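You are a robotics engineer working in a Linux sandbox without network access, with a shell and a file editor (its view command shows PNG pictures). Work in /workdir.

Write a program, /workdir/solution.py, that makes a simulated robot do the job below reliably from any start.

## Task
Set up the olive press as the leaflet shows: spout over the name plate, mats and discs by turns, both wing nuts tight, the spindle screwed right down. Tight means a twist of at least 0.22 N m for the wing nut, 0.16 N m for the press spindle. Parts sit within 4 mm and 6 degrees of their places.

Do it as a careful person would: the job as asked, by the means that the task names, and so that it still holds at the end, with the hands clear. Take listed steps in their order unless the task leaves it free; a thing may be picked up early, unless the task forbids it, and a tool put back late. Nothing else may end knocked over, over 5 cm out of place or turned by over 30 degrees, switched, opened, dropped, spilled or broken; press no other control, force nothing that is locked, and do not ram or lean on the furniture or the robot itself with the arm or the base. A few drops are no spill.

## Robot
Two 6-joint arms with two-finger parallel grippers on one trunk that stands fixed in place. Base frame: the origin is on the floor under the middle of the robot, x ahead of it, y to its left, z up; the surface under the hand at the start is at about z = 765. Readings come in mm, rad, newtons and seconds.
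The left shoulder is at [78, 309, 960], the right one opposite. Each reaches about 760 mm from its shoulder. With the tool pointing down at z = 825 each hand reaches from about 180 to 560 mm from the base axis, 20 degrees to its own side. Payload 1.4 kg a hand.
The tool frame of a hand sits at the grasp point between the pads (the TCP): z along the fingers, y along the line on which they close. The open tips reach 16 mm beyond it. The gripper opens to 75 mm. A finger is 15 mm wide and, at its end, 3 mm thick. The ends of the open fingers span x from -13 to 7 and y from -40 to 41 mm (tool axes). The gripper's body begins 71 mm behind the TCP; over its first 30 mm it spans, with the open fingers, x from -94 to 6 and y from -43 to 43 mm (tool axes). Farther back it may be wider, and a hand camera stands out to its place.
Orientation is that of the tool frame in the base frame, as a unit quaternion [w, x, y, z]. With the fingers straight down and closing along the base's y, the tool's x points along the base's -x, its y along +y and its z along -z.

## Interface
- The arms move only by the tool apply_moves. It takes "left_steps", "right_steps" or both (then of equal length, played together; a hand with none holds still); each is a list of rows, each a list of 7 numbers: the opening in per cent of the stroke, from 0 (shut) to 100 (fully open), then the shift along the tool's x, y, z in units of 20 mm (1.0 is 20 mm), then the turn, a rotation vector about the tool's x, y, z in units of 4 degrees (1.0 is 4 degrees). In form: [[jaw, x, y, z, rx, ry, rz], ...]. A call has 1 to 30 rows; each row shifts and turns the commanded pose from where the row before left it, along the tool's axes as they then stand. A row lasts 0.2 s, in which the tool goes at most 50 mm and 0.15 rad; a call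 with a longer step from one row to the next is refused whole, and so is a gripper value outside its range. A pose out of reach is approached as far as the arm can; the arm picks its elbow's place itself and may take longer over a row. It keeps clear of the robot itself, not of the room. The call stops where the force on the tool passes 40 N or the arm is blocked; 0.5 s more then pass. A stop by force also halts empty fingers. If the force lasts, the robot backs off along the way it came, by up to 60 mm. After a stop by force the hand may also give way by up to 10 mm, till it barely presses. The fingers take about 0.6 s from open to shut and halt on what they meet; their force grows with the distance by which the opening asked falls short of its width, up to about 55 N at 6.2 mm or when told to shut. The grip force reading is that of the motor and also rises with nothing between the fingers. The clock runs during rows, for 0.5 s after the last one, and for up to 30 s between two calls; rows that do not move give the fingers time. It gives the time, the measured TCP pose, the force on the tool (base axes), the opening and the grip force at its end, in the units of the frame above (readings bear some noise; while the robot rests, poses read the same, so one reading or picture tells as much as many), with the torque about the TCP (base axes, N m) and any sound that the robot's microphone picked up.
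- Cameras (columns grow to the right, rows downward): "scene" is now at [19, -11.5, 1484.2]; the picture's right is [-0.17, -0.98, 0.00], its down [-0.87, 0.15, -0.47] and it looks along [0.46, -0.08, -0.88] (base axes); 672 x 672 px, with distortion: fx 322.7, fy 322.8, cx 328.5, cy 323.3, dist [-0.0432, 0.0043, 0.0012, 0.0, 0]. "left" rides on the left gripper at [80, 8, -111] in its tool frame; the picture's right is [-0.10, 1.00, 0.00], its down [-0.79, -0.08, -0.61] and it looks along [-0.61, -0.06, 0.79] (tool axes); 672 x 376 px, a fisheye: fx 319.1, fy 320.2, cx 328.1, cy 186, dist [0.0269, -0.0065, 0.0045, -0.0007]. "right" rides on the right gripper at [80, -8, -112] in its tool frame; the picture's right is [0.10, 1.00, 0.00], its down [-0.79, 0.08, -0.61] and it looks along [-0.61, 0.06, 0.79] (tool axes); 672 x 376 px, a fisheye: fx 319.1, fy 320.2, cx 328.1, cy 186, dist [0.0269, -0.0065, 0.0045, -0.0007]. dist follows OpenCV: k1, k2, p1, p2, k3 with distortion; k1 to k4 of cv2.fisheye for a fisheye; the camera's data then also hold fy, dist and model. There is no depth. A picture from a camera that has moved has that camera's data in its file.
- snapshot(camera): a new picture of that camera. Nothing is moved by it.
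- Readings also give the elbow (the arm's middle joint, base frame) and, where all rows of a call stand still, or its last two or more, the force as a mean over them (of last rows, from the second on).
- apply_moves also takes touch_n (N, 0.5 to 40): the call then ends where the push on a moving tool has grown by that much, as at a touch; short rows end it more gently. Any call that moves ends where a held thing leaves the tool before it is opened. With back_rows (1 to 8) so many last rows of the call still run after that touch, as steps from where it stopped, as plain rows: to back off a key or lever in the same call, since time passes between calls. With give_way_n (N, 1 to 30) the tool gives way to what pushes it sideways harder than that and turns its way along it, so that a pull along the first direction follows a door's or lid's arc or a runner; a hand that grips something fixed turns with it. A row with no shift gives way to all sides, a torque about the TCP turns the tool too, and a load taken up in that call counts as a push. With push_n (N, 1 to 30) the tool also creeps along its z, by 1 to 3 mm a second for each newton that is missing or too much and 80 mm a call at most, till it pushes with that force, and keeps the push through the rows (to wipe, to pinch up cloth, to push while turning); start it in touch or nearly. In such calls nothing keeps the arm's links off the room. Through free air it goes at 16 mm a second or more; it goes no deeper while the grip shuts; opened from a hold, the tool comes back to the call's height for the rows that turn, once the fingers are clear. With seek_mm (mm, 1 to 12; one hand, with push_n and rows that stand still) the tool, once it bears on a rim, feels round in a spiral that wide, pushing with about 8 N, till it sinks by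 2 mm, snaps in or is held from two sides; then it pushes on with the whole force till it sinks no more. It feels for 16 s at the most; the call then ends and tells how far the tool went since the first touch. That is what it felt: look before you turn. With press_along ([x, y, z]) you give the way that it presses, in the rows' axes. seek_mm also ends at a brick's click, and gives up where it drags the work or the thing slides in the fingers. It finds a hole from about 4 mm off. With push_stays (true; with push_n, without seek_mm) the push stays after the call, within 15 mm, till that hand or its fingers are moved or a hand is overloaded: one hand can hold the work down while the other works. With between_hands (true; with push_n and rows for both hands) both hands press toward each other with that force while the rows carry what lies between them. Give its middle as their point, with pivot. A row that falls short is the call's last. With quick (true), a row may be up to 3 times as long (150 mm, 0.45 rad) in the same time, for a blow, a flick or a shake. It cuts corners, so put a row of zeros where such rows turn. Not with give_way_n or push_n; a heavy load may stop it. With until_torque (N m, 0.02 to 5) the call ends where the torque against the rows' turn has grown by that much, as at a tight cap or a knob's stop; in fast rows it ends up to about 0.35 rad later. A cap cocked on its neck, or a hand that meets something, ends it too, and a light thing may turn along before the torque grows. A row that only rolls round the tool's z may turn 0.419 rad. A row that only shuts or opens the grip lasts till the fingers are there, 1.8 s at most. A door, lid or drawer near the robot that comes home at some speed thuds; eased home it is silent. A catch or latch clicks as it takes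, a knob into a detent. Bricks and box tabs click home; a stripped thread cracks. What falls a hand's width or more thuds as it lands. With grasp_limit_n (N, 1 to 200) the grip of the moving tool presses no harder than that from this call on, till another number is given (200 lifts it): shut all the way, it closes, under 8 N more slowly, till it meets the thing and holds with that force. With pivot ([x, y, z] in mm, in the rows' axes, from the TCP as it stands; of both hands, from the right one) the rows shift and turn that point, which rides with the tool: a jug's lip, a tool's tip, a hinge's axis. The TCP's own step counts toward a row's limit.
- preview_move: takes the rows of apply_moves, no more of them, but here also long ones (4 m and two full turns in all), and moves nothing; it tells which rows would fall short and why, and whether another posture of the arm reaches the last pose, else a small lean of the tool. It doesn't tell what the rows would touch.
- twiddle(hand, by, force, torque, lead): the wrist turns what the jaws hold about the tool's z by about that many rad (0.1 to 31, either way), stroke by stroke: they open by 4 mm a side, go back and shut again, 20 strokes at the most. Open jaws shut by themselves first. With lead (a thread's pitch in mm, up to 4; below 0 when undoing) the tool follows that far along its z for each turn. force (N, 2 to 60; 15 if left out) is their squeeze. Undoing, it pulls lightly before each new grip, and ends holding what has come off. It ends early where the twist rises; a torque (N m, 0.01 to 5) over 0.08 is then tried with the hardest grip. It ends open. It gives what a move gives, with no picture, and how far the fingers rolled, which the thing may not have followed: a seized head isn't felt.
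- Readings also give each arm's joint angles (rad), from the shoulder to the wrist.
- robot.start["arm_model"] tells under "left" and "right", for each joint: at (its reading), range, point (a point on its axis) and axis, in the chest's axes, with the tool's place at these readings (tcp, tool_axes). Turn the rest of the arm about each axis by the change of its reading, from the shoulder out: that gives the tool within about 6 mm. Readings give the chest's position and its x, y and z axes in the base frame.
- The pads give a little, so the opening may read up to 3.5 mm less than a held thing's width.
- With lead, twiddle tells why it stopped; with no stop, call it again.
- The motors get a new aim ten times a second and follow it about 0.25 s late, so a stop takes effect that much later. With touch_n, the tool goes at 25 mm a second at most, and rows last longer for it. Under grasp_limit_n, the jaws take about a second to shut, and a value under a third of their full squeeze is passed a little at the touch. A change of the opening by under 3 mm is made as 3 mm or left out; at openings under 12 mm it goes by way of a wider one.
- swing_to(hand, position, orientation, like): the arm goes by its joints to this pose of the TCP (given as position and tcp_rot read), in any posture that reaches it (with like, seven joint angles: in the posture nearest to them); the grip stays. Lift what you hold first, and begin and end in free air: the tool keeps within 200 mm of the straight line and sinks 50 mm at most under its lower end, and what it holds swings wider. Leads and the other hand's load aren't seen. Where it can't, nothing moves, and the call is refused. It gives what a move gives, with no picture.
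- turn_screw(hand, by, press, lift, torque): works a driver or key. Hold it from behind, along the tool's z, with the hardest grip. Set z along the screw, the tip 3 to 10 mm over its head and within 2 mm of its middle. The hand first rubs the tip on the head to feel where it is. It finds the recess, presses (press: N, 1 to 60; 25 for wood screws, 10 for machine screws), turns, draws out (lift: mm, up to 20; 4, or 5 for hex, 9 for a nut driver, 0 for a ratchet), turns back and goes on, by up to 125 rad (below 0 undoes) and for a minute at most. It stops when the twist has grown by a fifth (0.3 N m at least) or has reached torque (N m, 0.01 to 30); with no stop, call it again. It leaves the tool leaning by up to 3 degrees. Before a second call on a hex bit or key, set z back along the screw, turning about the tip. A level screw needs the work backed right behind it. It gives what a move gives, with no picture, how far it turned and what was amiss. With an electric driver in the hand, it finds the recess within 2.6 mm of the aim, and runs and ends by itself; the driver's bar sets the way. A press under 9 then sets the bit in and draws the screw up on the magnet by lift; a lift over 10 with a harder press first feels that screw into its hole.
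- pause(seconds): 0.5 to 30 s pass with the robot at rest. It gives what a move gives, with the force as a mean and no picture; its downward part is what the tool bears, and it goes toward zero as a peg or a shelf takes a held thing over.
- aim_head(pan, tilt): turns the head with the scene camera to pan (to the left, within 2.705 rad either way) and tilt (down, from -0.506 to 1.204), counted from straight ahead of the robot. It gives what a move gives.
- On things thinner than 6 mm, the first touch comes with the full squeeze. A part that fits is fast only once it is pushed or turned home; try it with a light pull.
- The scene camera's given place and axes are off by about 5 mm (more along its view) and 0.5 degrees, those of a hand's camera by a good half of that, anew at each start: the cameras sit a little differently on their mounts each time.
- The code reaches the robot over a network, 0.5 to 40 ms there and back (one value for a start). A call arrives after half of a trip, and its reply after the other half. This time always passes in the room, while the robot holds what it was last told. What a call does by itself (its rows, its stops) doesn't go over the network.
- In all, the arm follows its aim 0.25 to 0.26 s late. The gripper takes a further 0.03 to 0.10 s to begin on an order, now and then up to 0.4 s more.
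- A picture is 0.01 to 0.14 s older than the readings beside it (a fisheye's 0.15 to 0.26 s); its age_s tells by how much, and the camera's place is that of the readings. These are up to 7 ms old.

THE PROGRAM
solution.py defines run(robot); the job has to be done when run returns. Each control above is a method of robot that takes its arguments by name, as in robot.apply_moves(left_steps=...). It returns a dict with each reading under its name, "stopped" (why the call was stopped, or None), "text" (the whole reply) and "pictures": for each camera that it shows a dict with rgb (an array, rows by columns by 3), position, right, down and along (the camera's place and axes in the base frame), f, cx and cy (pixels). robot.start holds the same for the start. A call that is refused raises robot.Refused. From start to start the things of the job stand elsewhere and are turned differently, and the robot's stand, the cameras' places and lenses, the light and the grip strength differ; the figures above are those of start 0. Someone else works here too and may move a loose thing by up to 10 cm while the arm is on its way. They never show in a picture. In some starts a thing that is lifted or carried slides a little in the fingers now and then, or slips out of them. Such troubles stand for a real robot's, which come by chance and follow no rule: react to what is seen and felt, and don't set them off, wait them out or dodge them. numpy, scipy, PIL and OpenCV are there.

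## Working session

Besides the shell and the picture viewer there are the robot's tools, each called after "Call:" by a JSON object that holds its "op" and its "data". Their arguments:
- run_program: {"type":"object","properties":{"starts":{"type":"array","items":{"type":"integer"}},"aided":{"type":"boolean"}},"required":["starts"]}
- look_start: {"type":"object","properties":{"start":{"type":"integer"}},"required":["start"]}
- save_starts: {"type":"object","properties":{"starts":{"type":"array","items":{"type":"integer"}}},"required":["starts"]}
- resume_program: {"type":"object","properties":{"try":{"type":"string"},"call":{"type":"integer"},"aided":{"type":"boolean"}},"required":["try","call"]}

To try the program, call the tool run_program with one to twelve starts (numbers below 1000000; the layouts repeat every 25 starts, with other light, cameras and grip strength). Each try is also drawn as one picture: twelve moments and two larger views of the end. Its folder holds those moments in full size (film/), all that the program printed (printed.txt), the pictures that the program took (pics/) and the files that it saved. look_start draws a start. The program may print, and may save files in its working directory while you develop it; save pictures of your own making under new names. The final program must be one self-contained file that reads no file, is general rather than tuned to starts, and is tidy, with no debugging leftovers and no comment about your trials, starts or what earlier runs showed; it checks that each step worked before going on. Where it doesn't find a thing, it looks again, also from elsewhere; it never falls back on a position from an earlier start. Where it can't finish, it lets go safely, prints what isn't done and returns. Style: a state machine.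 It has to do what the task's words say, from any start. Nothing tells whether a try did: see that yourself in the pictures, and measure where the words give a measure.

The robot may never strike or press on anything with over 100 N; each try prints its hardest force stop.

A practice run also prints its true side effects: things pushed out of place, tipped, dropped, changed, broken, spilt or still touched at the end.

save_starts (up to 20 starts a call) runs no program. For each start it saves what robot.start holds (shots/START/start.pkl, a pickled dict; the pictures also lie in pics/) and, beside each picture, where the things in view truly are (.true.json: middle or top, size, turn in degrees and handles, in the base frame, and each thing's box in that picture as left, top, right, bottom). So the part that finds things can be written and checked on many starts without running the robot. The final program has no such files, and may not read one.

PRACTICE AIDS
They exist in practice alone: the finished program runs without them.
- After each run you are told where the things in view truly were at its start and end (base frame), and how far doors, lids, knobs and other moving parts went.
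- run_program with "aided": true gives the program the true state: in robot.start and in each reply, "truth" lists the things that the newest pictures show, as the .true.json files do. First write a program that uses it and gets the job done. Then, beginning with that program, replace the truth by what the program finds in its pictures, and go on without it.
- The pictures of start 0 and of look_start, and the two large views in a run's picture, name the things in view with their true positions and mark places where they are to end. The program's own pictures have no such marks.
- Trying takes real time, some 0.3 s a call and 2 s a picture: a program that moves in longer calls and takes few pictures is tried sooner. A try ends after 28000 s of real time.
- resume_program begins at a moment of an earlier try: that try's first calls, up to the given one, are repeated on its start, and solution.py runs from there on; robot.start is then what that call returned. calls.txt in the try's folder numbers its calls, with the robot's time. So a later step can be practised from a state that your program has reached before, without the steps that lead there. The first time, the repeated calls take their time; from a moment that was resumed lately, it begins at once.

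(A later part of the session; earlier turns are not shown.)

```bash
cd /workdir && cat src/70_skills.py && cat src/27_handling.py && ls runs/046_start203/pics | tail -70 | tr '\n' ' '
```

```text
# ------------------------------------------------------------------ what the hands do

def close_on(hold, T, squeeze):
    """Takes the open fingers from their stand-off to the tool pose T and shuts them on the part."""
    arm = hold.arm
    arm.settle(hold.back(T, 18), within=1.2, tries=2)
    arm.line(T, 4.0, shake=0.6)
    if np.linalg.norm(arm.miss(T)) > 1.5:
        arm.settle(T, within=1.2, tries=2)
    if np.linalg.norm(arm.miss(T)) > 4.5:
        raise Setback("something is in the fingers' way")
    arm.set_jaws(0, grasp_limit_n=squeeze)
    if not hold.grip.width - 6 < arm.opening < hold.grip.width + 3:
        raise Setback("the fingers shut to %.0f mm, not %.0f" % (arm.opening, hold.grip.width))


def pose_in_fingers(arm, body, grip):
    """The part's pose on the tool once the pads have centred it and turned it square to them."""
    x = difference(inv(arm.T) @ body.T @ grip.T, np.eye(4))
    return nudged(np.eye(4), x * [1, 0, 1, 0, 1, 0]) @ inv(grip.T)


def let_go(hold):
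    arm = hold.arm
    arm.jaw = float(hold.opening)
    arm.relax()
    arm.follow([arm.goal] * 4)
    if arm.opening < hold.opening - 4:
        arm.follow([arm.goal] * 4)
    arm.trace(list(itertools.takewhile(arm.reaches, [hold.back(arm.aim, d) for d in np.arange(5, STAND_OFF + 1, 5)])))


def wind(arm, axis, degrees, lead, step=5.0, **how):
    """Takes the tool clockwise round an upright axis and down along the thread."""
    start = moved(arm.aim, -axis)
    angles = np.linspace(0, degrees, int(abs(degrees) / step) + 2)[1:]
    arm.trace([turned(-np.radians(a), axis - UP * lead * a / 360) @ start for a in angles], **how)


def lower_into(arm, seated, mouth):
    """Lowers the held part from a mouth, given as a shift from the tool pose at its seat; tells whether it went down."""
    depth = mouth[2]
    for sunk in [3.0, *np.arange(7.0, depth - 2, 9.0), max(depth + 1, 7.0)]:
        shift = np.r_[mouth[:2] * np.clip((11 - sunk) / 8, 0, 1), depth - sunk]
        arm.line(moved(seated, shift), 3.0, shake=0.6)
        if arm.miss(seated)[2] - max(shift[2], 0) > 3.3:
            arm.line(moved(seated, shift - 2 * UP), shake=1.0)
            if arm.miss(seated)[2] - max(shift[2], 0) > 3.3:
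                return False
    return True


def start_thread(arm, lead):
    """Turns the held nut or spindle onto its thread; tells by a light pull whether it has caught."""
    wind(arm, arm.held.p, FIRST_TURN, lead, press=2.0, shake=0.6)
    arm.relax()
    before = arm.aim
    arm.line(raised(before, 13), 3.0, shake=1.0)
    caught = arm.miss(before)[2] < 5.5
    if caught:
        arm.line(before)
    return caught


def run_down(arm, axis, degrees, lead):
    """Turns the nut or the spindle in one go; tells whether it ran freely all the way."""
    with contextlib.suppress(Interrupted):
        wind(arm, axis, degrees, lead, until_torque=0.2)
        return True
    return False


def tighten(arm, axis, degrees, torque):
    """Turns on with the hardest grip; tells whether, within that angle, the twist was reached or began to pry the jaws open."""
    arm.set_jaws(0, grasp_limit_n=200)
    shut, twist = arm.opening, 0.0
    while twist < (0.8 * torque if arm.opening > shut + 1.5 else torque):
        if degrees < 1:
            return False
        step = min(np.clip(15 * (torque - twist), 2, 4), degrees)
        wind(arm, axis, step, 0, 2.0)
        arm.follow([arm.goal] * 3)
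        degrees, twist = degrees - step, arm.torque[2]
    return True


# ------------------------------------------------------------------ how each part lies and is held

Grip = collections.namedtuple("Grip", "T width cost firmness", defaults=(0.0, 0.0))
Rest = collections.namedtuple("Rest", "T evidence period step steady", defaults=(1, 1, True))
Part = collections.namedtuple("Part", "weight squeeze tint turns rests grips twist reluctance", defaults=(0, 0.0))
Thread = collections.namedtuple("Thread", "lead length torque grips")
Step = collections.namedtuple("Step", "name y z onto mouth drop", defaults=(0.0,))

ROUND, TWOFOLD = headings(0, 360, 10), headings(0, 360, 180)
SHALLOW = ((PAD, 0.0), ((1.0, 0.0, 9.5), 2.0), ((4.0, 0.0, 10.5), 4.0))
# Colours beside the felt's, as logarithms of red over green and green over blue, and how far each may be off.
STEEL, WOOD, STRAW, BRASS = (-0.01, -0.05, 0.13, 0.17), (0.22, 0.27, 0.15, 0.22), (0.15, 0.25, 0.13, 0.17), (0.26, 0.7, 0.18, 0.32)


def tipped(about_x, about_y, middle):
    """The turn of a part about a point of its axis, in degrees."""
    return raised(pose(rot(np.radians([about_x, about_y, 0]))) @ pose(p=-middle * UP), middle)


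def lying(about_x, about_y, middle, height):
    return raised(tipped(about_x, about_y, middle), height - middle)


def round_grips(width, heights, ways=(0,)):
    return [Grip(grasp((0, 0, z), heading, pitch), width, 0.5 * abs(z - heights[0]) + 0.05 * pitch)
            for z in heights for heading in ways for pitch in range(0, 51, 5)]


def pin_grips():
    return [Grip(grasp((0, 0, 52), 0, pitch, pad=pad), 12, cost + 0.04 * pitch)
            for pitch in range(20, 101, 5) for pad, cost in SHALLOW]


def block_grips():
    return round_grips(55.5, (14,)) + [Grip(grasp((0, 0, 12), 0, pitch), 55.5, 3) for pitch in range(60, 360, 10)]


def beam_grips():
    return [Grip(tipped(0, face, 10) @ grasp((0, y, z), 90, pitch), width,
                 cost + (y / 45) ** 2 + 0.02 * abs(pitch - 20) + 3 * (pitch < -30))
            for face, z, width, cost in ((0, 12, 32, 0), (0, 16, 32, 3), (90, 14, 20, 2), (180, 12, 32, 0), (270, 14, 20, 2))
            for y in range(-80, 81, 20) for pitch in range(-40, 81, 10)]


def nut_grips(pitches, ends_cost):
    return [Grip(grasp((0, 0, z), heading, pitch), width, cost + 0.05 * abs(pitch), firmness) for pitch in pitches
            for z, heading, width, cost, firmness in ((12, 22.5, 19.5, 0, 0.7), (12, -22.5, 19.5, 0, 1), (16.5, 90, 41, ends_cost, 0))]


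def fallen_nut_grips():
    return [Grip(grasp((0, 0, 15), heading, pitch, pad=pad), width, 9 + cost)
            for heading, width in ((90, 41), (75, 40), (105, 40)) for pitch in range(30, 331, 10) for pad, cost in SHALLOW]


def handle_grips(leans):
    hub = [Grip(grasp((0, 0, 52), heading, pitch), 24, 0.1 * abs(heading) + 0.04 * abs(pitch), 1)
           for heading in (0, 15, -15) for pitch in range(-10, 56, 5)]
    clear_of_hub = ((24, -20), (24, -10), (24, 0), (24, 10), (26, 20), (28, 30), (-28, 10), (-26, 20), (-24, 30), (-24, 40), (-24, 50))
    return hub + [Grip(grasp((x, 0, HANDLE_Z), 0, pitch, lean, (-1, 0, 8.5)), 12, 2 + 0.02 * abs(pitch) + 0.02 * abs(lean))
                  for x, pitch in clear_of_hub for lean in leans]


def shaft_grips():
    return [Grip(grasp((0, 0, z), 90 + aside, pitch, pad=(0, 0, depth)), 15, cost + 0.03 * (abs(abs(pitch) - 90) + abs(aside)))
            for pitch, z in ((80, 15), (90, 17.5), (100, 21), (110, 24), (120, 25), (-70, 27), (-80, 29), (-90, 31), (-100, 29))
            for aside in range(-30, 31, 15) for depth, cost in ((8, 2), (10, 7))]


UPRIGHT = np.eye(4)
PARTS = dict(
    pan=Part(1.8, 40, STEEL, UPRIGHT[None], [Rest(UPRIGHT, 22, 360, 30)], round_grips(58, (17, 18.5), range(0, 360, 15)), 180, 3.0),
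    mat=Part(0.25, 25, STRAW, ROUND, [Rest(UPRIGHT, 10)], round_grips(59, (9.5, 11, 12.5))),
    spindle=Part(1.2, 45, STEEL, TWOFOLD, [Rest(UPRIGHT, 10, 180, 10, False), Rest(lying(91, 0, 50, 12.3), 10, 360, 10)],
                 handle_grips(range(-135, 136, 15)) + shaft_grips(), 20, 2.5),
    nut=Part(0.3, 25, BRASS, TWOFOLD,
             [Rest(UPRIGHT, 4, 180, 15), Rest(lying(30, 0, 0, 5.5), 8, 360, 30), Rest(lying(126, 0, 11, 7.5), 7, 360, 15),
              *[Rest(lying(92, 0, 6, 9.5) @ turned(np.radians(roll)), 6, 360, 15, not roll) for roll in (0, 20, -20)]],
             nut_grips(range(-10, 51, 5), 8) + fallen_nut_grips(), 0, 0.7),
    block=Part(0.6, 30, WOOD, ROUND, [Rest(UPRIGHT, 7), Rest(tipped(0, 180, 13), 8), Rest(lying(0, 90, 13, 27.5), 14, 360, 15)],
               block_grips()),
    beam=Part(1.0, 50, WOOD, TWOFOLD,
              [Rest(UPRIGHT, 16, 180, 5), Rest(lying(0, 90, 10, 16), 16, 360, 5), Rest(tipped(0, 180, 10), 16, 180, 5)], beam_grips()),
    disc=Part(1.0, 30, STEEL, ROUND, [Rest(UPRIGHT, 7)], round_grips(59, (5, 7, 8, 9, 10, 11))),
    pin=Part(0.5, 50, STEEL, np.vstack([ROUND, ROUND @ tipped(180, 0, PIN_LENGTH / 2)]),
             [Rest(UPRIGHT, 12, steady=False), Rest(lying(0, 90, PIN_LENGTH / 2, 6), 20, 180, 10),
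              Rest(lying(0, 106, PIN_LENGTH / 2, 15.5), 22, 360, 10, False)], pin_grips()))
# A hand's own camera cannot tell how far these have slid or swung in its fingers; that takes the other camera too.
SLENDER = ("pin", "beam")
THREADS = dict(nut=Thread(1.5, 9.0, 0.48, nut_grips(range(20, 56, 5), 0)), spindle=Thread(4.6, 25.0, 0.42, handle_grips(range(-60, 61, 15))))

# The leaflet's order: each part's seat over the base, the thing that it goes onto, the height of that one's mouth,
# and how far over its seat the part is let go.
STEPS = (Step("pan", 0, 32.4, "base", 38), Step("pin", 0, 35.9, "pan", PAN_PLATFORM),
         Step("mat", 0, 46.4, "pin", PIN_LENGTH, 2), Step("disc", 0, 59.4, "pin", PIN_LENGTH, 6),
         Step("mat", 0, 64.4, "pin", PIN_LENGTH, 2), Step("disc", 0, 77.4, "pin", PIN_LENGTH, 6),
         Step("mat", 0, 82.4, "pin", PIN_LENGTH, 2), Step("block", 0, 95.4, "pin", PIN_LENGTH),
         Step("beam", 0, POST_SHOULDER, "base", POST_TOP), Step("nut", POST_Y, 161, "base", POST_TOP),
         Step("nut", -POST_Y, 161, "base", POST_TOP), Step("spindle", 0, 146.5, "beam", 20))
624_left.json 624_left.png 635_left.json 635_left.png 647_left.json 647_left.png 659_left.json 659_left.png 670_left.json 670_left.png 681_left.json 681_left.png 693_left.json 693_left.png 704_left.json 704_left.png 717_left.json 717_left.png 727_left.json 727_left.png 738_left.json 738_left.png 751_left.json 751_left.png 762_left.json 762_left.png 773_left.json 773_left.png 788_left.json 788_left.png 799_left.json 799_left.png 810_left.json 810_left.png 820_left.json 820_left.png 833_left.json 833_left.png 844_left.json 844_left.png 855_left.json 855_left.png 889_right.json 889_right.png 892_right.json 892_right.png 907_right.json 907_right.png 912_right.json 912_right.png 918_right.json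 918_right.png 919_left.json 919_left.png 931_left.json 931_left.png 932_right.json 932_right.png 938_right.json 938_right.png 951_right.json 951_right.png 961_right.json 961_right.png 973_right.json 973_right.png 985_right.json 985_right.png 996_right.json 996_right.png 
```

```bash
cd /workdir && cat src/40_arm.py && cat src/50_world.py; cat tmp/harness.py
```

```text
# ------------------------------------------------------------------ the arms

STIFFNESS = np.array([80e3, 80e3, 80e3, 10e3, 10e3, 10e3])
FRICTION = np.radians([0.1, 0.27, 0.24, 0.24, 0.15, 0.1])
SHAKE = np.radians([0.4, 0.8, -0.8, 0.8, -0.65, 0.65])
TREMOR = (1, -0.85, 0.72, -0.6, 0.5, -0.4, 0.3, -0.2, 0, 0, 0, 0)
# An arm's errors: joint offsets, sag per N m, the pose of its foot, and a rest that depends on the posture.
ERROR_MEAN = np.r_[np.zeros(6), np.radians([0, 0.04, 0.05, 0.3, 1.0, 0]), 0, 0, -1, 0, np.radians(-0.6), 0, np.zeros(6)]
ERROR_SPREAD = np.r_[np.radians([0.3, 0.5, 0.6, 3.0, 1.5, 2.0, 1e-3, 0.05, 0.12, 0.25, 1.0, 1e-3]),
                     13, 6, 2, np.radians([0.25, 0.4, 0.01]), 0.7, 0.7, 0.6, np.radians([0.15, 0.15, 0.15])]
REST = slice(18, 24)


class Arm:
    """One arm: its readings, its errors and the rows that move it."""

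    def __init__(self, robot, hand):
        self.robot, self.hand, self.other = robot, hand, None
        self.errors = ERROR_MEAN.copy()
        self.held, self.weight, self.mishaps = None, 0.0, []
        self.q, self.travel, self.known = np.zeros(6), 0.0, (None, None)
        self.read(robot.start)
        self.command, self.jaw, self.play = self.reading.copy(), STROKE, 0.0
        self.relax()
        self.mount = camera_mount(robot.start["pictures"][hand], self.reading)

    def read(self, reply):
        w, x, y, z = reply[self.hand + "_tcp_rot"]
        self.reading = pose(Rotation.from_quat([x, y, z, w]).as_matrix(), reply[self.hand + "_position"])
        self.opening = reply[self.hand + "_opening"]
        self.force, self.torque = np.array(reply[self.hand + "_wrist_force"]), np.array(reply[self.hand + "_ft_torque"])
        self.angles = a = reply[self.hand + "_joint angles"]
        side = 1 if self.hand == "right" else -1
        q = np.array([side * a[0], a[1], a[3], a[4], side * (np.pi / 2 - a[5]), -side * a[6]])
        self.travel += np.linalg.norm(q - self.q)
        self.q = q

    def shift(self, x):
        self.errors = self.errors + x

    def bend(self, q, errors):
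        """By how much the joints truly stand off their readings."""
        T, points, axes = arm_frames(self.hand, q)
        load = np.zeros(6)
        for centre, newtons, n in (((points[1] + points[2]) / 2, 11.8, 2), ((points[2] + points[3]) / 2, 9.8, 3),
                                   (points[4], 4.9, 4), (apply(T, [-35, 0, -100]), 8.8, 6)):
            lever = (centre - points[:n]) / 1000
            load[:n] += newtons * (lever[:, 0] * axes[:n, 1] - lever[:, 1] * axes[:n, 0])
        return errors[:6] + errors[6:12] * load - [self.play, 0, 0, 0, 0, 0]

    def footing(self, errors):
        foot = pose(p=shoulder(self.hand))
        return nudged(foot, errors[12:18]) @ inv(foot)

    def true_pose(self, q, errors=None):
        """Where the tool truly is when the joints read q."""
        e = self.errors if errors is None else errors
        return self.footing(e) @ arm_frames(self.hand, q + self.bend(q, e))[0] @ nudged(np.eye(4), e[REST])

    @property
    def T(self):
        key = (self.q.tobytes(), self.errors.tobytes(), self.play)
        if key != self.known[0]:
            self.known = (key, self.true_pose(self.q))
        return self.known[1]

    @property
    def grip(self):
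        return self.held.local if self.held else np.eye(4)

    def joints(self, T):
        """The readings at which the tool truly is at T, and the spare reach there; rougher for many poses at once."""
        true, spare = joints_for(self.hand, inv(self.footing(self.errors)) @ T @ inv(nudged(np.eye(4), self.errors[REST])))
        q = true - self.errors[:6]
        for _ in range(2 if T.ndim == 2 else 0):
            q = true - self.bend(q, self.errors)
        return q, spare

    def send(self, postures, **options):
        """Commands these joint angles, one row each."""
        rows, ends = [], []
        for q in postures:
            T = arm_frames(self.hand, np.clip(q, LIMITS[:, 0] + 0.01, LIMITS[:, 1] - 0.01))[0]
            at = before = ends[-1] if ends else self.command
            step = difference(T, before)
            n = int(max(np.linalg.norm(step[:3]) / 48, np.linalg.norm(step[3:]) / 0.145)) + 1
            for k in range(n):
                D = inv(at) @ nudged(before, step * (k + 1) / n)
                shift, turn = D[:3, 3].round(1), np.degrees(rotvec(D[:3, :3])).round(2)
                at = at @ pose(rot(np.radians(turn)), shift)
                ends.append(at)
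                rows.append([100 * self.jaw / STROKE, *(shift / 20).tolist(), *(turn / 4).tolist()])
        for i in range(0, len(rows), 30):
            reply = self.robot.apply_moves(**{self.hand + "_steps": rows[i:i + 30]}, **options)
            self.read(reply)
            self.other.read(reply)
            stopped = reply["stopped"] or "out of reach" in reply["text"] and "the %s arm fell short" % self.hand
            self.command = self.reading.copy() if stopped else ends[i:i + 30][-1]
            self.play = np.radians(0.1) * np.tanh((joints_for(self.hand, self.command)[0][0] - self.q[0]) / 0.002)
            if stopped:
                self.relax()
                raise Interrupted(stopped)

    def restate(self):
        """Gives the robot the commanded pose outright; rows count from it, and a stop leaves it only roughly known."""
        x, y, z, w = Rotation.from_matrix(self.command[:3, :3]).as_quat().tolist()
        with contextlib.suppress(self.robot.Refused):
            self.read(self.robot.swing_to(hand=self.hand, position=self.command[:3, 3].tolist(), orientation=[w, x, y, z],
                                          like=list(self.angles)))

    def relax(self):
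        """Takes the place where the arm has got to as its goal."""
        self.goal, self.lead, self.trim = self.q.copy(), np.zeros(6), np.zeros(6)

    def follow(self, postures, shake=0.0, press=0.0, **options):
        """Takes the joints through these angles, leading each by its friction; a dying tremor frees them from it at the end."""
        commands = []
        for q in postures:
            self.lead, self.goal = np.clip(self.lead + (q - self.goal), -FRICTION, FRICTION), q
            lifting = jacobian(self.hand, q, apply(arm_frames(self.hand, q)[0], self.grip[:3, 3]))[2]
            middle = q + self.trim + lifting * (self.weight - press) / STIFFNESS
            commands.append(middle + self.lead)
        if shake:
            self.lead = np.zeros(6)
            commands += [middle + a * SHAKE for a in TREMOR if abs(a) <= shake]
        self.send(commands, **options)

    @property
    def aim(self):
        return self.true_pose(self.goal)

    def reaches(self, T):
        return ease_of(*self.joints(T)) > -2.5

    def trace(self, poses, **how):
        if not all(map(self.reaches, poses)):
            raise Setback("a pose is out of the %s arm's reach" % self.hand)
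        self.follow([self.joints(T)[0] for T in poses], **how)

    def line(self, T, step=10.0, **how):
        start = self.aim
        x = difference(T, start)
        n = int(max(np.linalg.norm(x[:3]), 100 * np.linalg.norm(x[3:])) / step) + 1
        self.trace([nudged(start, x * k / n) for k in range(1, n + 1)], **how)

    def miss(self, T):
        """By how much the tool, or the foot of what it holds, stands off its place for the tool pose T."""
        return ((self.T - T) @ self.grip)[:3, 3]

    def settle(self, T, within=0.6, tries=4):
        """Brings the tool to T, trimming the command by what is missing."""
        for _ in range(tries):
            self.line(T, 6.0, shake=1.0)
            if np.linalg.norm(self.miss(T) * [1, 1, 0.4]) < within:
                return
            self.trim += 0.35 * (self.goal - self.q)

    def set_jaws(self, opening, **options):
        if opening != self.jaw or options:
            self.jaw = float(opening)
            self.send([joints_for(self.hand, self.command)[0]], **options)

    def bulk(self, q):
        """The hand and the forearm at these joint angles, as things that the other arm keeps clear of."""
        _, points, axes = arm_frames(self.hand, q)
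        along = unit(points[3] - points[2])
        forearm = pose(np.column_stack([np.cross(axes[2], along), axes[2], along]), points[2])
        return [Body("hand", HAND_BULK, self.true_pose(q)), Body("forearm", FOREARM_BULK, self.footing(self.errors) @ forearm)]

    def view(self):
        view = View(self.robot.snapshot(camera=self.hand)["pictures"][self.hand])
        T = self.T
        view.T = T @ self.mount
        side = 1 if self.hand == "right" else -1
        rack = block_corners((6, -20), (-side * (self.opening / 2 + 20), side * (36 - self.opening / 2)), (-64, -80))
        for corners in (*finger_corners(self.opening), rack, block_corners((5, -90), (-40, 0, 40), (-73, -120))):
            view.cover(apply(T, corners))
        return view

    def slope(self, local):
        """How the pose of something on the tool changes with each of the arm's errors."""
        T = self.T @ local
        steps = np.diag(ERROR_SPREAD * 0.01)
        return np.array([difference(self.true_pose(self.q, self.errors + d) @ local, T) / d.sum() for d in steps]).T


# ------------------------------------------------------------------ what is known of the room

def about(point, origin, cov):
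    """The covariance of a pose at origin whose turns, as given in cov, are about another point."""
    L = np.eye(6)
    L[:3, 3:] = np.cross(np.eye(3), np.subtract(origin, point)).T
    return L @ cov @ L.T


def slippage(grip, size):
    """The covariance of a thing's slip between the pads."""
    return about((1, 0, 7), grip[:3, 3], np.diag(np.r_[1, 0.3, 1, np.radians([0.7, 2, 1.2])] ** 2) * size ** 2)


class World:
    """One Kalman filter over the arms' errors and the poses of the things on the table."""

    def __init__(self, arms):
        self.arms, self.members, self.cov = list(arms), [], np.zeros((0, 0))
        for arm in arms:
            cov, H = np.diag(ERROR_SPREAD ** 2), arm.slope(np.eye(4))[:3]
            self.add(arm, cov - cov @ H.T @ np.linalg.solve(H @ cov @ H.T + 25 * np.eye(3), H @ cov))

    @property
    def bodies(self):
        return [m for m, _ in self.members if isinstance(m, Body)]

    def named(self, *names):
        return [b for b in self.bodies if b.name in names]

    def others(self, *bodies):
        return [b for b in self.bodies if b not in bodies]

    def rows(self, member):
        first = 0
        for m, size in self.members:
            if m is member:
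                return np.arange(first, first + size)
            first += size
        return np.zeros(0, int)

    def add(self, member, cov):
        self.remove(member)
        self.members.append((member, len(cov)))
        self.cov = block_diag(self.cov, cov)

    def add_all(self, bodies, cov):
        self.members += [(body, 6) for body in bodies]
        self.cov = block_diag(self.cov, cov)

    def remove(self, member):
        rows = self.rows(member)
        self.cov = np.delete(np.delete(self.cov, rows, 0), rows, 1)
        self.members = [entry for entry in self.members if entry[0] is not member]

    def loosen(self, member, cov):
        rows = self.rows(member)
        self.cov[np.ix_(rows, rows)] += cov

    def attach(self, body, arm, grip, cov):
        body.holder, body.local, arm.held = arm, grip, body
        self.add(body, cov)

    def detach(self, arm, cov):
        body, T = arm.held, arm.held.T
        body.holder, body.local, arm.held, arm.weight = None, T, None, 0.0
        self.add(body, cov)

    def forget_rest(self, arm):
        """Lets the posture's share of the arm's errors fade as the arm travels."""
        kept, arm.travel = np.exp(-0.02 - arm.travel / 1.0), 0.0
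        rows = self.rows(arm)[REST]
        arm.errors[REST] *= kept
        self.cov[rows] *= kept
        self.cov[:, rows] *= kept
        self.cov[rows, rows] += (1 - kept ** 2) * ERROR_SPREAD[REST] ** 2

    def absorb(self, arm, view, bodies, widely=False):
        """Corrects the arm's errors and the poses by those of the bodies that the picture confirms."""
        view.T = arm.T @ arm.mount
        outline = Outline(view, bodies, self.others(*bodies))
        bodies = [b for b, amount in zip(bodies, np.bincount(outline.owner, outline.weight, len(bodies))) if amount > 6]
        while bodies:
            H = np.zeros((6 + 6 * len(bodies), len(self.cov)))
            H[:6, self.rows(arm)] = arm.slope(arm.mount)
            for i, body in enumerate(bodies):
                H[6 * i + 6:6 * i + 12, self.rows(body)] = body.axes
                if body.holder:
                    H[6 * i + 6:6 * i + 12, self.rows(body.holder)] = body.holder.slope(body.local)
            before = H @ self.cov @ H.T + block_diag(spread(0.25, 0.25, 0.08, 0.08), *map(view.doubt, bodies))
            blur = max(np.sqrt(np.trace(before[3:6, 3:6])) * view.focal[0], 1.5 * np.sqrt(np.diag(before)[6:].max()))
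            means, others = [m.T for m in (view, *bodies)], self.others(*bodies)
            outline, copies, reaches = Outline(view, bodies, others), [b.copy() for b in bodies], [4, 3, 2]
            if widely:
                copies[0].shift(snap(view, outline, bodies[0].p, np.linalg.inv(np.linalg.inv(before)[6:, 6:])))
            elif blur < 6:
                view.T = nudged(view.T, -snap(view, outline, view.T[:3, 3], before[:6, :6] + spread(1.5, 1.5, 0.3, 0.3)))
            else:
                reaches = [r for r in (40, 24, 14, 8) if r < 4 * blur] + [5, 3, 2]
            share, amount, after = fit(view, copies, before, others, reaches, means)
            view.seen.update(zip(bodies, zip(share, amount)))
            if share.min() > CONFIRMED:
                change = np.concatenate([difference(m.T, T) for m, T in zip((view, *copies), means)])
                gain = np.linalg.solve(before, H @ self.cov).T
                self.cov -= gain @ (before - after) @ gain.T
                self.cov = (self.cov + self.cov.T) / 2
                for member, _ in self.members:
                    member.shift(gain[self.rows(member)] @ change)
            view.T = arm.T @ arm.mount
            bodies = [b for b, s in zip(bodies, share) if share.min() <= CONFIRMED < s]

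    def look(self, arm, doubtful=(), twist=0):
        """Takes a picture and learns from it. Doubtful bodies are sought widely; the first may be twisted by so many degrees."""
        self.forget_rest(arm)
        view = arm.view()
        for corners in hull_at(round(arm.other.opening)).pieces:
            view.cover(apply(arm.other.T, corners))
        pitch = self.rows(arm)[3]
        if self.cov[pitch, pitch] > np.radians(1.0) ** 2:
            self.absorb(arm, view, self.named("tray", "base"))
        self.absorb(arm, view, self.others(*doubtful))
        if twist and retwist([view], doubtful[0], twist, self.others(doubtful[0])):
            turn = np.r_[0, 0, 0, np.radians(3) * doubtful[0].local[:3, 2]]
            self.loosen(doubtful[0], np.outer(turn, turn))
        for body in doubtful:
            if body is not arm.held or body.name not in SLENDER:
                self.allow_leap(view, body)
            self.absorb(arm, view, [body], widely=True)
        return view

    def refind(self, body, views):
        """Seeks a held part all over the plane of the pads, in both arms' pictures at once."""
        others, shifts = self.others(body), range(-15, 16, 5)
        slips = [pose(rot([0, a, 0]), (x, 0, z)) for a in np.radians(range(-24, 25, 6)) for x in shifts for z in shifts]
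        best = likeliest(views.values(), [body.copy(body.holder.T @ slip @ body.local) for slip in slips], others)
        if evidence_for(views.values(), best, others) > 1.3 * max(evidence_for(views.values(), body, others), 5) + 3:
            body.T = best.T
            self.add(body, slippage(body.local, 2.0))
            for arm, view in views.items():
                self.absorb(arm, view, [body])

    def allow_leap(self, view, body):
        """Gives up a body's known pose if the picture speaks clearly for one well off it, as after a slip or a push."""
        leap = slippage(body.local, 3.5) if body.holder else spread(1, 1.5, 5, 4) if body.name == "pin" else spread(3.5, 2, 3.5, 7)
        others, wide = self.others(body), body.axes @ leap @ body.axes.T
        share, amount, _ = fit_one(view, body.copy(), wide / 25, others, (4, 3, 2))
        if amount > 15:
            far = body.copy(nudged(body.T, snap(view, Outline(view, [body], others), body.p, wide)))
            far_share, far_amount, _ = fit_one(view, far, wide, others, (4, 3, 2))
            gain = (far_share - CONFIRMED) * far_amount - (share - CONFIRMED) * amount
            if gain > 4.5 and far_share > max(share + 0.08, CONFIRMED + 0.05):
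                self.loosen(body, leap)


# ===== DEV HARNESS =====
import resource, pickle, time, traceback, io, base64, zlib, sys
np.set_printoptions(precision=1,suppress=True,linewidth=190)
U6=np.array([1,1,1,57.3,57.3,57.3])
NAMES={'press part tray':'tray','olive press base':'base','oil pan':'pan','centre pin':'pin','steel disc':'disc','filled olive mat':'mat','pressing block':'block','cross beam':'beam','wing nut':'nut','press spindle':'spindle'}
G_=globals(); CH={}
class Rec:
    def __init__(s,r): s.r=r; s.start=r.start; s.Refused=r.Refused; s.log=[]; s.last=r.start; s.n=0; s.truth=None; s.trace=open('trace.txt','w',buffering=1)
    def apply_moves(s,**k):
        if s.n>=G_.get('LAST',1e9): raise Halt
        h='left' if 'left_steps' in k else 'right'; j=getattr(s,'job',None); c=j and CH.get(len(j.fitted))
        if c and c[0]=='drop' and j.part and j.part.holder and j.part.holder.hand==h and c[1] in [f.name for f in traceback.extract_stack()]:
            del CH[len(j.fitted)]; rows=k[h+'_steps']; n=min(int(c[2]*len(rows))+1,26); o=min(100,(j.part.holder.opening+12)/.75)
            L=dict(s.r.apply_moves(**{h+'_steps':rows[:n]+[[o]+r[1:] for r in rows[n:n+1]]+[[o]+[0]*6,[0]*7]})); s.n+=1; s.last=L; L['stopped']='DROPPED %s at %s'%(c,L[h+'_position']); return L
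        s.n+=1; s.last=L=s.r.apply_moves(**k)
        s.trace.write('%d %s %s rows%d %s pos%s open %.1f grip %.0f F%s tz %.2f\n'%(s.n,h[0],'<'.join(f.name for f in traceback.extract_stack()[-3:-8:-1] if f.name not in('follow','trace','w','run')),len(k[h+'_steps']),{a:b for a,b in k.items() if 'steps' not in a} or '',L[h+'_position'],L[h+'_opening'],L[h+'_gripper_force'],L[h+'_wrist_force'],L[h+'_ft_torque'][2]))
        if L['stopped']: print('  STOP',s.n,L['stopped'][:130])
        if 'out of reach' in L['text']: print('  SHORT',s.n,[l for l in L['text'].split('\n') if 'out of reach' in l][0][-130:])
        if G_.get('TEXT'): s.trace.write(L['text'][:600]+'\n')
        for l in L['text'].split('\n'):
            if 'sound' in l or 'heard' in l: print('  SOUND',s.n,l)
        return L
    def swing_to(s,**k):
        s.n+=1; h=k['hand']; b=np.array(s.last[h+'_position'])
        try: s.last=L=s.r.swing_to(**k)
        except s.Refused as e: print('  SWING refused',s.n,str(e)[:200]); raise
        d=np.array(L[h+'_position'])-b; s.trace.write('%d %s swing %s open %.1f %s\n'%(s.n,h[0],d,L[h+'_opening'],L['stopped'] or ''))
        if L['stopped'] or np.linalg.norm(d)>6: print('  SWING',s.n,d,L['stopped'])
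        return L
    def flush(s):
        with open('log%03d.pkl'%((len(s.log)-1)//60*60),'ab') as f: pickle.dump([s.log[-1]],f)
        s.log[-1]=None
    def aim_head(s,**k): s.n+=1; return s.r.aim_head(**k)
    def snapshot(s,camera):
        r=s.r.snapshot(camera=camera); s.n+=1; s.truth=r.get('truth'); p=dict(r['pictures'][camera]); p['rgb']=cv2.imencode('.webp',np.asarray(p['rgb'],np.uint8),[cv2.IMWRITE_WEBP_QUALITY,101 if LOSSLESS else 95])[1]
        if s.log: s.flush()
        s.log.append(dict(pic=p,cam=camera,n=s.n,truth=s.truth)); return r
LOSSLESS=True
def table_():
    d={id(v):('g',k) for k,v in G_.items() if isinstance(v,(type,Shape)) and getattr(v,'__module__',None) in(Body.__module__,Grip.__module__)}
    d.update({id(v):('s',k) for k,v in SHAPES.items()}); d.update({id(v):('t',k) for k,v in enumerate(TRAYS)}); return d
def freeze(job):
    tb=table_()
    class P(pickle.Pickler):
        def persistent_id(s,o): return ('r',0) if o is job.robot else ('n',0) if isinstance(o,View) else tb.get(id(o))
    d=dict(job.__dict__)
    if d['berth']: b=d['berth']; d['berth']=Berth.__new__(Berth); d['berth'].body,d['berth'].rises=b.body,b.rises
    f=io.BytesIO(); P(f).dump(d); return zlib.compress(f.getvalue())
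def thaw(blob,robot):
    class U(pickle.Unpickler):
        def persistent_load(s,i): return robot if i[0]=='r' else None if i[0]=='n' else {'g':G_,'s':SHAPES,'t':TRAYS}[i[0]][i[1]]
    job=Job.__new__(Job); job.__dict__.update(U(io.BytesIO(zlib.decompress(blob))).load()); a,b=job.world.arms; a.other,b.other=b,a
    for x in(a,b): x.__dict__.setdefault("mishaps",[])
    job.__dict__.setdefault("regrip",False); job.__dict__.setdefault("lost",[]); [x.__dict__.setdefault('angles',[s*x.q[0],x.q[1],0.,x.q[2],x.q[3],np.pi/2-s*x.q[4],-s*x.q[5]]) for x,s in ((a,1),(b,-1))]; job.troubles=0; return job
class Halt(BaseException): pass
def halt(): raise Halt
def truth_of(R,b,base=None):
    T=[t for t in R.truth or [] if NAMES.get(t['name'])==b.name]
    if not T: return ''
    t=min(T,key=lambda t:np.linalg.norm(t['centre']-b.p)); return 'TRUE %s z%s y%d t%d'%(t['centre'][:2],t['foot_top_z'][0],t['yaw'],t['tilt'])
def at(b): return '%s y%.0f t%.1f'%(b.p,np.degrees(yaw_of(b.T)),tilt_of(b.T))
def instrument(R,states):
    t0=time.time()
    def wrap_(owner,name,after=None,before=None):
        f=getattr(owner,name) if owner else G_[name]
        def w(*a,**k):
            c=before(*a) if before else None
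            r=f(*a,**k)
            if after: after(r,c,*a)
            return r
        w.__name__=name
        setattr(owner,name,w) if owner else G_.__setitem__(name,w)
    for n in('survey','choose','locate','pick','carry','set_down','fit','inspect','reach','screw','recover','finish'):
        def before(job,n=n):
            if not job.search: states[R.n,n]=freeze(job)
            if len(job.fitted)>=G_.get('UNTIL',99) or (G_.get('SURVEY') and n=='choose' and not job.search): raise Halt
            if G_.get('CHAOS')==3 and n=='fit' and len(job.fitted)==11: print('SPINDLE OVER SEAT'); raise Halt
            if n=='inspect' or n=='recover': pickle.dump(states,open('states.pkl','wb')); R.trace.write('RSS %d MB\n'%(resource.getrusage(0).ru_maxrss/1024))
            c=CH.get(len(job.fitted))
            if c and c[0]!='drop' and c[1]==n:
                del CH[len(job.fitted)]
                if c[0]=='astray': job.astray=True
                if c[0]=='lose': job.lose(job.part)
                if c[0]=='regrip': job.troubles=1
                if c[0]=='quit': job.troubles=99
                raise Setback('CHAOS %s'%(c,))
            if G_.get('CHAOS') and n=='choose' and job.strokes and not c and not job.astray and not job.search: job.accept(job.part)
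            if n in('choose','reach'): return
            x=''
            if n in('pick','fit','set_down','screw'):
                h=job.hold; T=job.part.T@h.turn@h.grip.T if n=='pick' else h.arm.T; z=T[:3,2]; x='%s w%d o%d p%.0f h%.0f'%(h.arm.hand,h.grip.width,h.opening,np.degrees(np.arccos(-z[2])),np.degrees(np.arctan2(z[1],z[0])))
            print('%d %ds %s %s %s'%(R.n,time.time()-t0,n.upper(),job.step.name if len(job.fitted)<len(STEPS) else '',x))
        wrap_(Job,n,before=before)
    def looked(v,c,W,arm,*a):
        R.log[-1].update(T=v.T,tool=arm.T,free=np.packbits(v.free),bodies=[(b.name,b.T) for b in W.bodies],seen=[(b.name,*s) for b,s in v.seen.items()])
        b=R.job.part; f=lambda b:'%s %.2f/%d'%(b.name,*v.seen.get(b,(0,0)))
        bad=' LOW '+','.join(f(x) for x in v.seen if v.refutes(x,25)) if any(v.refutes(x,25) for x in v.seen) else ''
        if len(R.job.fitted)<len(STEPS) and R.job.step.onto=='pin' and v.seen.get(R.job.receiver): bad=' '+f(R.job.receiver)+' %s'%R.job.mouth[:2]+bad
        if b and b in W.bodies and c is not None: print('  [%d]%s %s d%s %s %s%s'%(len(R.log)-1,arm.hand[0],f(b),'%.1f/%.1f'%tuple(np.linalg.norm((difference(b.T,c)*U6).reshape(2,3),axis=1)),at(b),truth_of(R,b),bad))
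        else: print('  [%d]%s'%(len(R.log)-1,arm.hand[0]),*[f(x) for x in W.named('tray','base')],bad)
    wrap_(World,'look',looked,lambda W,*a:R.job.part.T if R.job.part else None)
    wrap_(Search,'find',lambda r,c,S,*a:[print('  found',b.name,at(b)) for b in S.world.bodies[c:]],lambda S,*a:len(S.world.bodies))
    wrap_(None,'close_on',lambda r,c,h,T,s:print('  closed %.1f miss %s'%(h.arm.opening,h.arm.miss(T))))
    wrap_(None,'lower_into',lambda r,c,arm,S,m:print('  lower',r,'mouth',m,'from',c,'to',arm.miss(S)),lambda arm,S,m:arm.miss(moved(S,m)))
    wrap_(Arm,'settle',lambda r,c,arm,T,*a:a and print('  settle',R.n-c,end=''),lambda *a:R.n)
    wrap_(None,'start_thread',lambda r,c,arm,*a:(print('  thread',r,at(arm.held)),G_.get('HALT') and halt()))
    wrap_(None,'wind',lambda r,c,arm,ax,d,*a:print('  wind %s %.0f tz %.2f open %.1f'%(arm.hand[0],d,arm.torque[2],arm.opening)))
def run(robot):
    if 'ONLY' in G_: ALL=STEPS; Job.missing=lambda s,n:sum(t.name==n for t in ALL)-len(s.world.named(n)); G_['STEPS']=tuple(STEPS[i] for i in ONLY)
    if G_.get('CHAOS'):
        g=np.random.default_rng(int(np.asarray(robot.start['pictures']['left']['rgb']).sum()))
        for i in range(12):
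            u=g.random()
            if u<(.3 if 2<=i<=6 or i in(9,10) else .5): CH[i]=('drop',str(g.choice(['pick','carry','fit'],p=[.15,.65,.2])),round(g.uniform(.2,1),2))
            elif u>1-.12*(CHAOS==1): CH[i]=[('astray','fit'),('astray','reach' if i>8 else 'pick'),('lose','inspect') if i<9 else ('regrip','fit'),('regrip','fit'),('regrip','fit')][g.integers(5)]
        if CHAOS==3:
            CH.clear(); CH.update({i:('drop','carry',round(g.uniform(.05,.3),2)) for i in range(12) if g.random()<(.12 if i in(0,2,3,4,5,6) else .3 if i in(7,8) else .65)})
        if 11 not in CH and CHAOS==1: CH[11]=('quit','fit')
    R=Rec(robot); states={}; FN=Job.run.__code__.co_filename; instrument(R,states); out=sys.stdout; hit=set()
    try:
        M=sys.monitoring; M.use_tool_id(1,'c')
        def line(c,n):
            if c.co_filename==FN: hit.add((c.co_qualname,n))
            return M.DISABLE
        M.register_callback(1,M.events.LINE,line); M.set_events(1,M.events.LINE)
    except Exception as e: print('no coverage',e)
    with open('log.txt','w',buffering=1) as f, contextlib.redirect_stdout(f):
        try:
            if 'BLOB' in G_:
                R.job=job=thaw(base64.b64decode(BLOB),R); R.n=RESUME[0]; job.view=job.world.arms[0].view() if 0 else View(VIEWPIC(robot)); first=[getattr(job,RESUME[1])]; sv=job.survey
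                job.survey=lambda:(job.__dict__.pop('survey'),first[0])[1]
            else: R.job=job=Job(R)
            job.run()
        except Halt: pass
        except Exception: traceback.print_exc(file=f); traceback.print_exc(file=out)
    pickle.dump(hit,open('cover.pkl','wb')); print(open('log.txt').read().strip().split('\n')[-1][:100])
    R.log and R.flush(); pickle.dump(states,open('states.pkl','wb'))
def VIEWPIC(robot): return dict(rgb=np.zeros((376,672,3)),f=319,cx=328,cy=186,model='fisheye',dist=[.027,0,0,0],right=[1,0,0],down=[0,1,0],along=[0,0,1],position=[0,0,0])
```

```bash
cd /workdir && sed -n 1135,1200p runs/046_start203/calls.txt | tr '\n' ';' ; ls runs/046_start203/pics | grep png | sort -n | tail -32 | tr '\n' ' '; cat > tmp/mont.py <<'E'
import sys,cv2,numpy as np,glob
run=sys.argv[1]; ids=sys.argv[2].split(','); cols=int(sys.argv[3]); sc=float(sys.argv[4])
ims=[]
for i in ids:
    f=glob.glob(f'runs/{run}/pics/{i}_*.png')[0]
    im=cv2.imread(f)
    if len(sys.argv)>5:
        x0,y0,x1,y1=map(int,sys.argv[5].split(',')); im=im[y0:y1,x0:x1]
    im=cv2.resize(im,None,fx=sc,fy=sc,interpolation=cv2.INTER_CUBIC if sc>1 else cv2.INTER_AREA); cv2.putText(im,f.split('/')[-1],(5,18),0,.6,(0,255,255),2); ims.append(im)
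while len(ims)%cols: ims.append(0*ims[0])
cv2.imwrite('tmp/m.png',np.vstack([np.hstack(ims[i:i+cols]) for i in range(0,len(ims),cols)]))
E
```

```text
1135 2955.6 s apply_moves;1136 2957.9 s apply_moves;1137 2958.6 s swing_to;1138 2962.8 s apply_moves;1139 2962.8 s snapshot;1140 2967.4 s apply_moves;1141 2970.8 s apply_moves;1142 2972.7 s apply_moves;1143 2973.5 s apply_moves;1144 2974.6 s apply_moves;1145 2975.8 s apply_moves;1146 2976.7 s apply_moves;1147 2977.8 s apply_moves;1148 2978.8 s apply_moves;1149 2979.9 s apply_moves;1150 2980.9 s apply_moves;1151 2982.0 s apply_moves;1152 2982.9 s apply_moves;1153 2984.1 s apply_moves;1154 2985.0 s apply_moves;1155 2986.2 s apply_moves;1156 2987.1 s apply_moves;1157 2988.3 s apply_moves;1158 2989.6 s apply_moves;1159 2991.8 s apply_moves;1160 2992.8 s apply_moves;1161 2994.4 s swing_to;1162 2999.6 s apply_moves;1163 2999.6 s snapshot;1164 3004.1 s apply_moves;1165 3007.3 s apply_moves;1166 3010.6 s apply_moves;1167 3012.4 s apply_moves;1168 3015.9 s apply_moves;1169 3015.9 s snapshot;1170 3019.2 s swing_to;1171 3023.9 s apply_moves;1172 3025.2 s swing_to;1173 3030.1 s apply_moves;1174 3030.2 s snapshot;1175 3030.7 s snapshot;1176 3032.0 s apply_moves;1177 3035.2 s apply_moves;1178 3038.3 s apply_moves;1179 3041.4 s apply_moves;1180 3044.6 s apply_moves;1181 3047.5 s apply_moves;1182 3050.3 s apply_moves;1183 3055.3 s apply_moves;1184 3059.2 s apply_moves;1185 3060.5 s apply_moves;1186 3065.1 s apply_moves;1187 3065.1 s snapshot;1188 3065.8 s snapshot;1189 3067.1 s apply_moves;1190 3070.3 s apply_moves;1191 3073.4 s apply_moves;1192 3076.5 s apply_moves;1193 3079.7 s apply_moves;1194 3082.6 s apply_moves;1195 3085.4 s apply_moves;1196 3090.3 s apply_moves;1197 3094.3 s apply_moves;1198 3095.4 s apply_moves;1199 3100.0 s apply_moves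;1200 3101.6 s swing_to;1157_right.png 1167_right.png 1178_right.png 1189_right.png 1201_right.png 1211_right.png 1235_right.png 1241_right.png 1246_right.png 1247_left.png 1260_right.png 1261_left.png 1275_right.png 1276_left.png 1288_right.png 1289_left.png 1303_right.png 1304_left.png 1316_right.png 1317_left.png 1336_right.png 1337_left.png 1349_right.png 1350_left.png 1364_right.png 1365_left.png 1377_right.png 1378_left.png 1393_right.png 1394_left.png 1406_right.png 1407_left.png 
```

```bash
cd /workdir && python tmp/mont.py 046_start203 1235,1241,1246,1247,1260,1261,1275,1276,1406,1407 2 1.0
```

```text
(no output)
```

View /workdir/tmp/m.png

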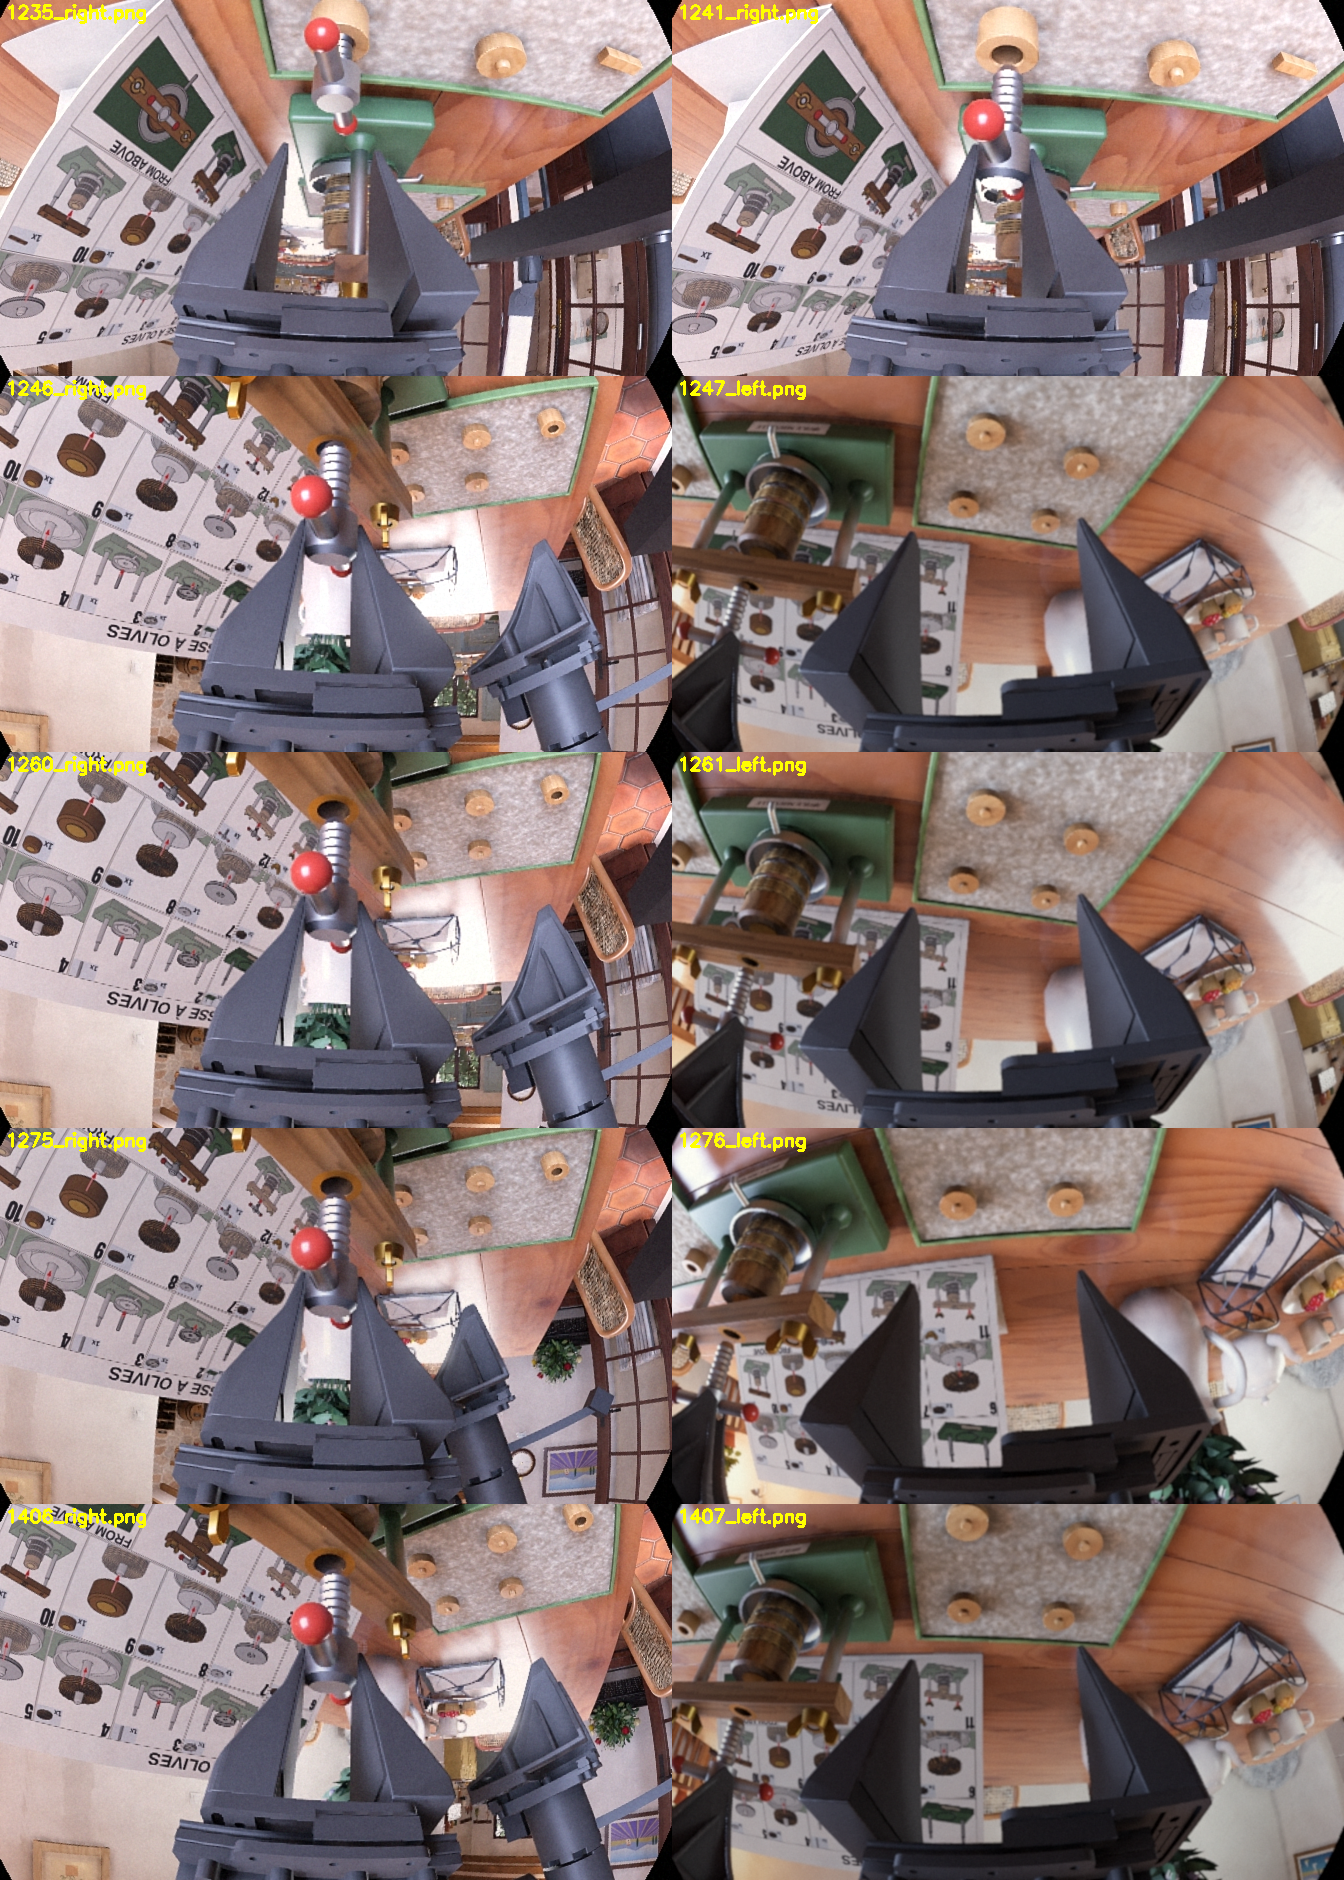

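```bash
cd /workdir && ls runs/046_start203/pics | grep png | sort -n | tr '\n' ' ' | sed 's/.png//g; s/_right/r/g; s/_left/l/g'; echo; grep -n "beam" -A14 src/25_parts.py | head -60; grep -n "FIRST_TURN" src/*.py
```

```text
000l 000r 000_scene 005_scene 009r 013r 019l 022l 026l 032l 040l 049l 050r 063r 064l 074r 082r 090r 091l 105l 106r 113r 119r 124r 125l 145l 146r 152l 157l 165l 166r 180r 181l 188r 194r 201r 202l 219l 220r 225l 234l 239l 240r 254r 255l 262l 269l 275l 276r 291r 292l 298r 305r 311r 312l 324l 325r 331r 337r 342r 343l 355r 356l 370r 371l 381r 382l 395r 396l 408r 409l 424r 425l 436r 437l 451r 452l 462r 463l 477r 478l 490r 491l 508r 512r 518l 525l 533l 534r 547r 548l 556r 562r 568r 569l 583l 584r 590r 601r 611r 624l 635l 647l 659l 670l 681l 693l 704l 717l 727l 738l 751l 762l 773l 788l 799l 810l 820l 833l 844l 855l 889r 892r 907r 912r 918r 919l 931l 932r 938r 951r 961r 973r 985r 996r 1008r 1020r 1032r 1043r 1055r 1068r 1080r 1090r 1101r 1112r 1123r 1134r 1146r 1157r 1167r 1178r 1189r 1201r 1211r 1235r 1241r 1246r 1247l 1260r 1261l 1275r 1276l 1288r 1289l 1303r 1304l 1316r 1317l 1336r 1337l 1349r 1350l 1364r 1365l 1377r 1378l 1393r 1394l 1406r 1407l 
141:def beam_shape():
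142-    s = Shape(4.0)
143-    s.box_edges((-16, -97, 0), (16, 97, 20), fillet=0.45)
144-    s.edges[s.edges[:, 4] != 0, 14:16] = 0.4
145-    s.box((-15.7, -96.7, 0.3), (15.7, 96.7, 19.7))
146-    for y, r in ((-POST_Y, 5.0), (POST_Y, 5.0), (0.0, 7.9)):
147-        for z in (0, 20):
148-            s.circle(r, z, (-1, 0), (0, y), hint=LIGHT, crease=2.0, **PAINTED)
149-    s.circle(13.4, 20, (1, 0), **PAINTED)
150-    return s
151-
152-
153-def nut_shape():
154-    s = Shape(2.0, 1.15)
155-    s.circle(10.45, 0, (1, -1), hint=GOLDEN)
--
197:              mat=mat_shape(), block=block_shape(), beam=beam_shape(), nut=nut_shape(), spindle=spindle_shape())
src/65_moves.py:5:STAND_OFF, HOVER, FIRST_TURN = 40.0, 12.0, 60
src/65_moves.py:134:    goal = Berth(arms, room, body.copy(seat), grips, ROUND if threaded else part.turns, rises, FIRST_TURN * threaded,
src/70_skills.py:57:    wind(arm, arm.held.p, FIRST_TURN, lead, press=2.0, shake=0.6)
src/80_job.py:288:        ends = [self.target @ turn @ inv(arm.grip) for turn in headings(-FIRST_TURN * (body.name in THREADS), 1, 30)]
```

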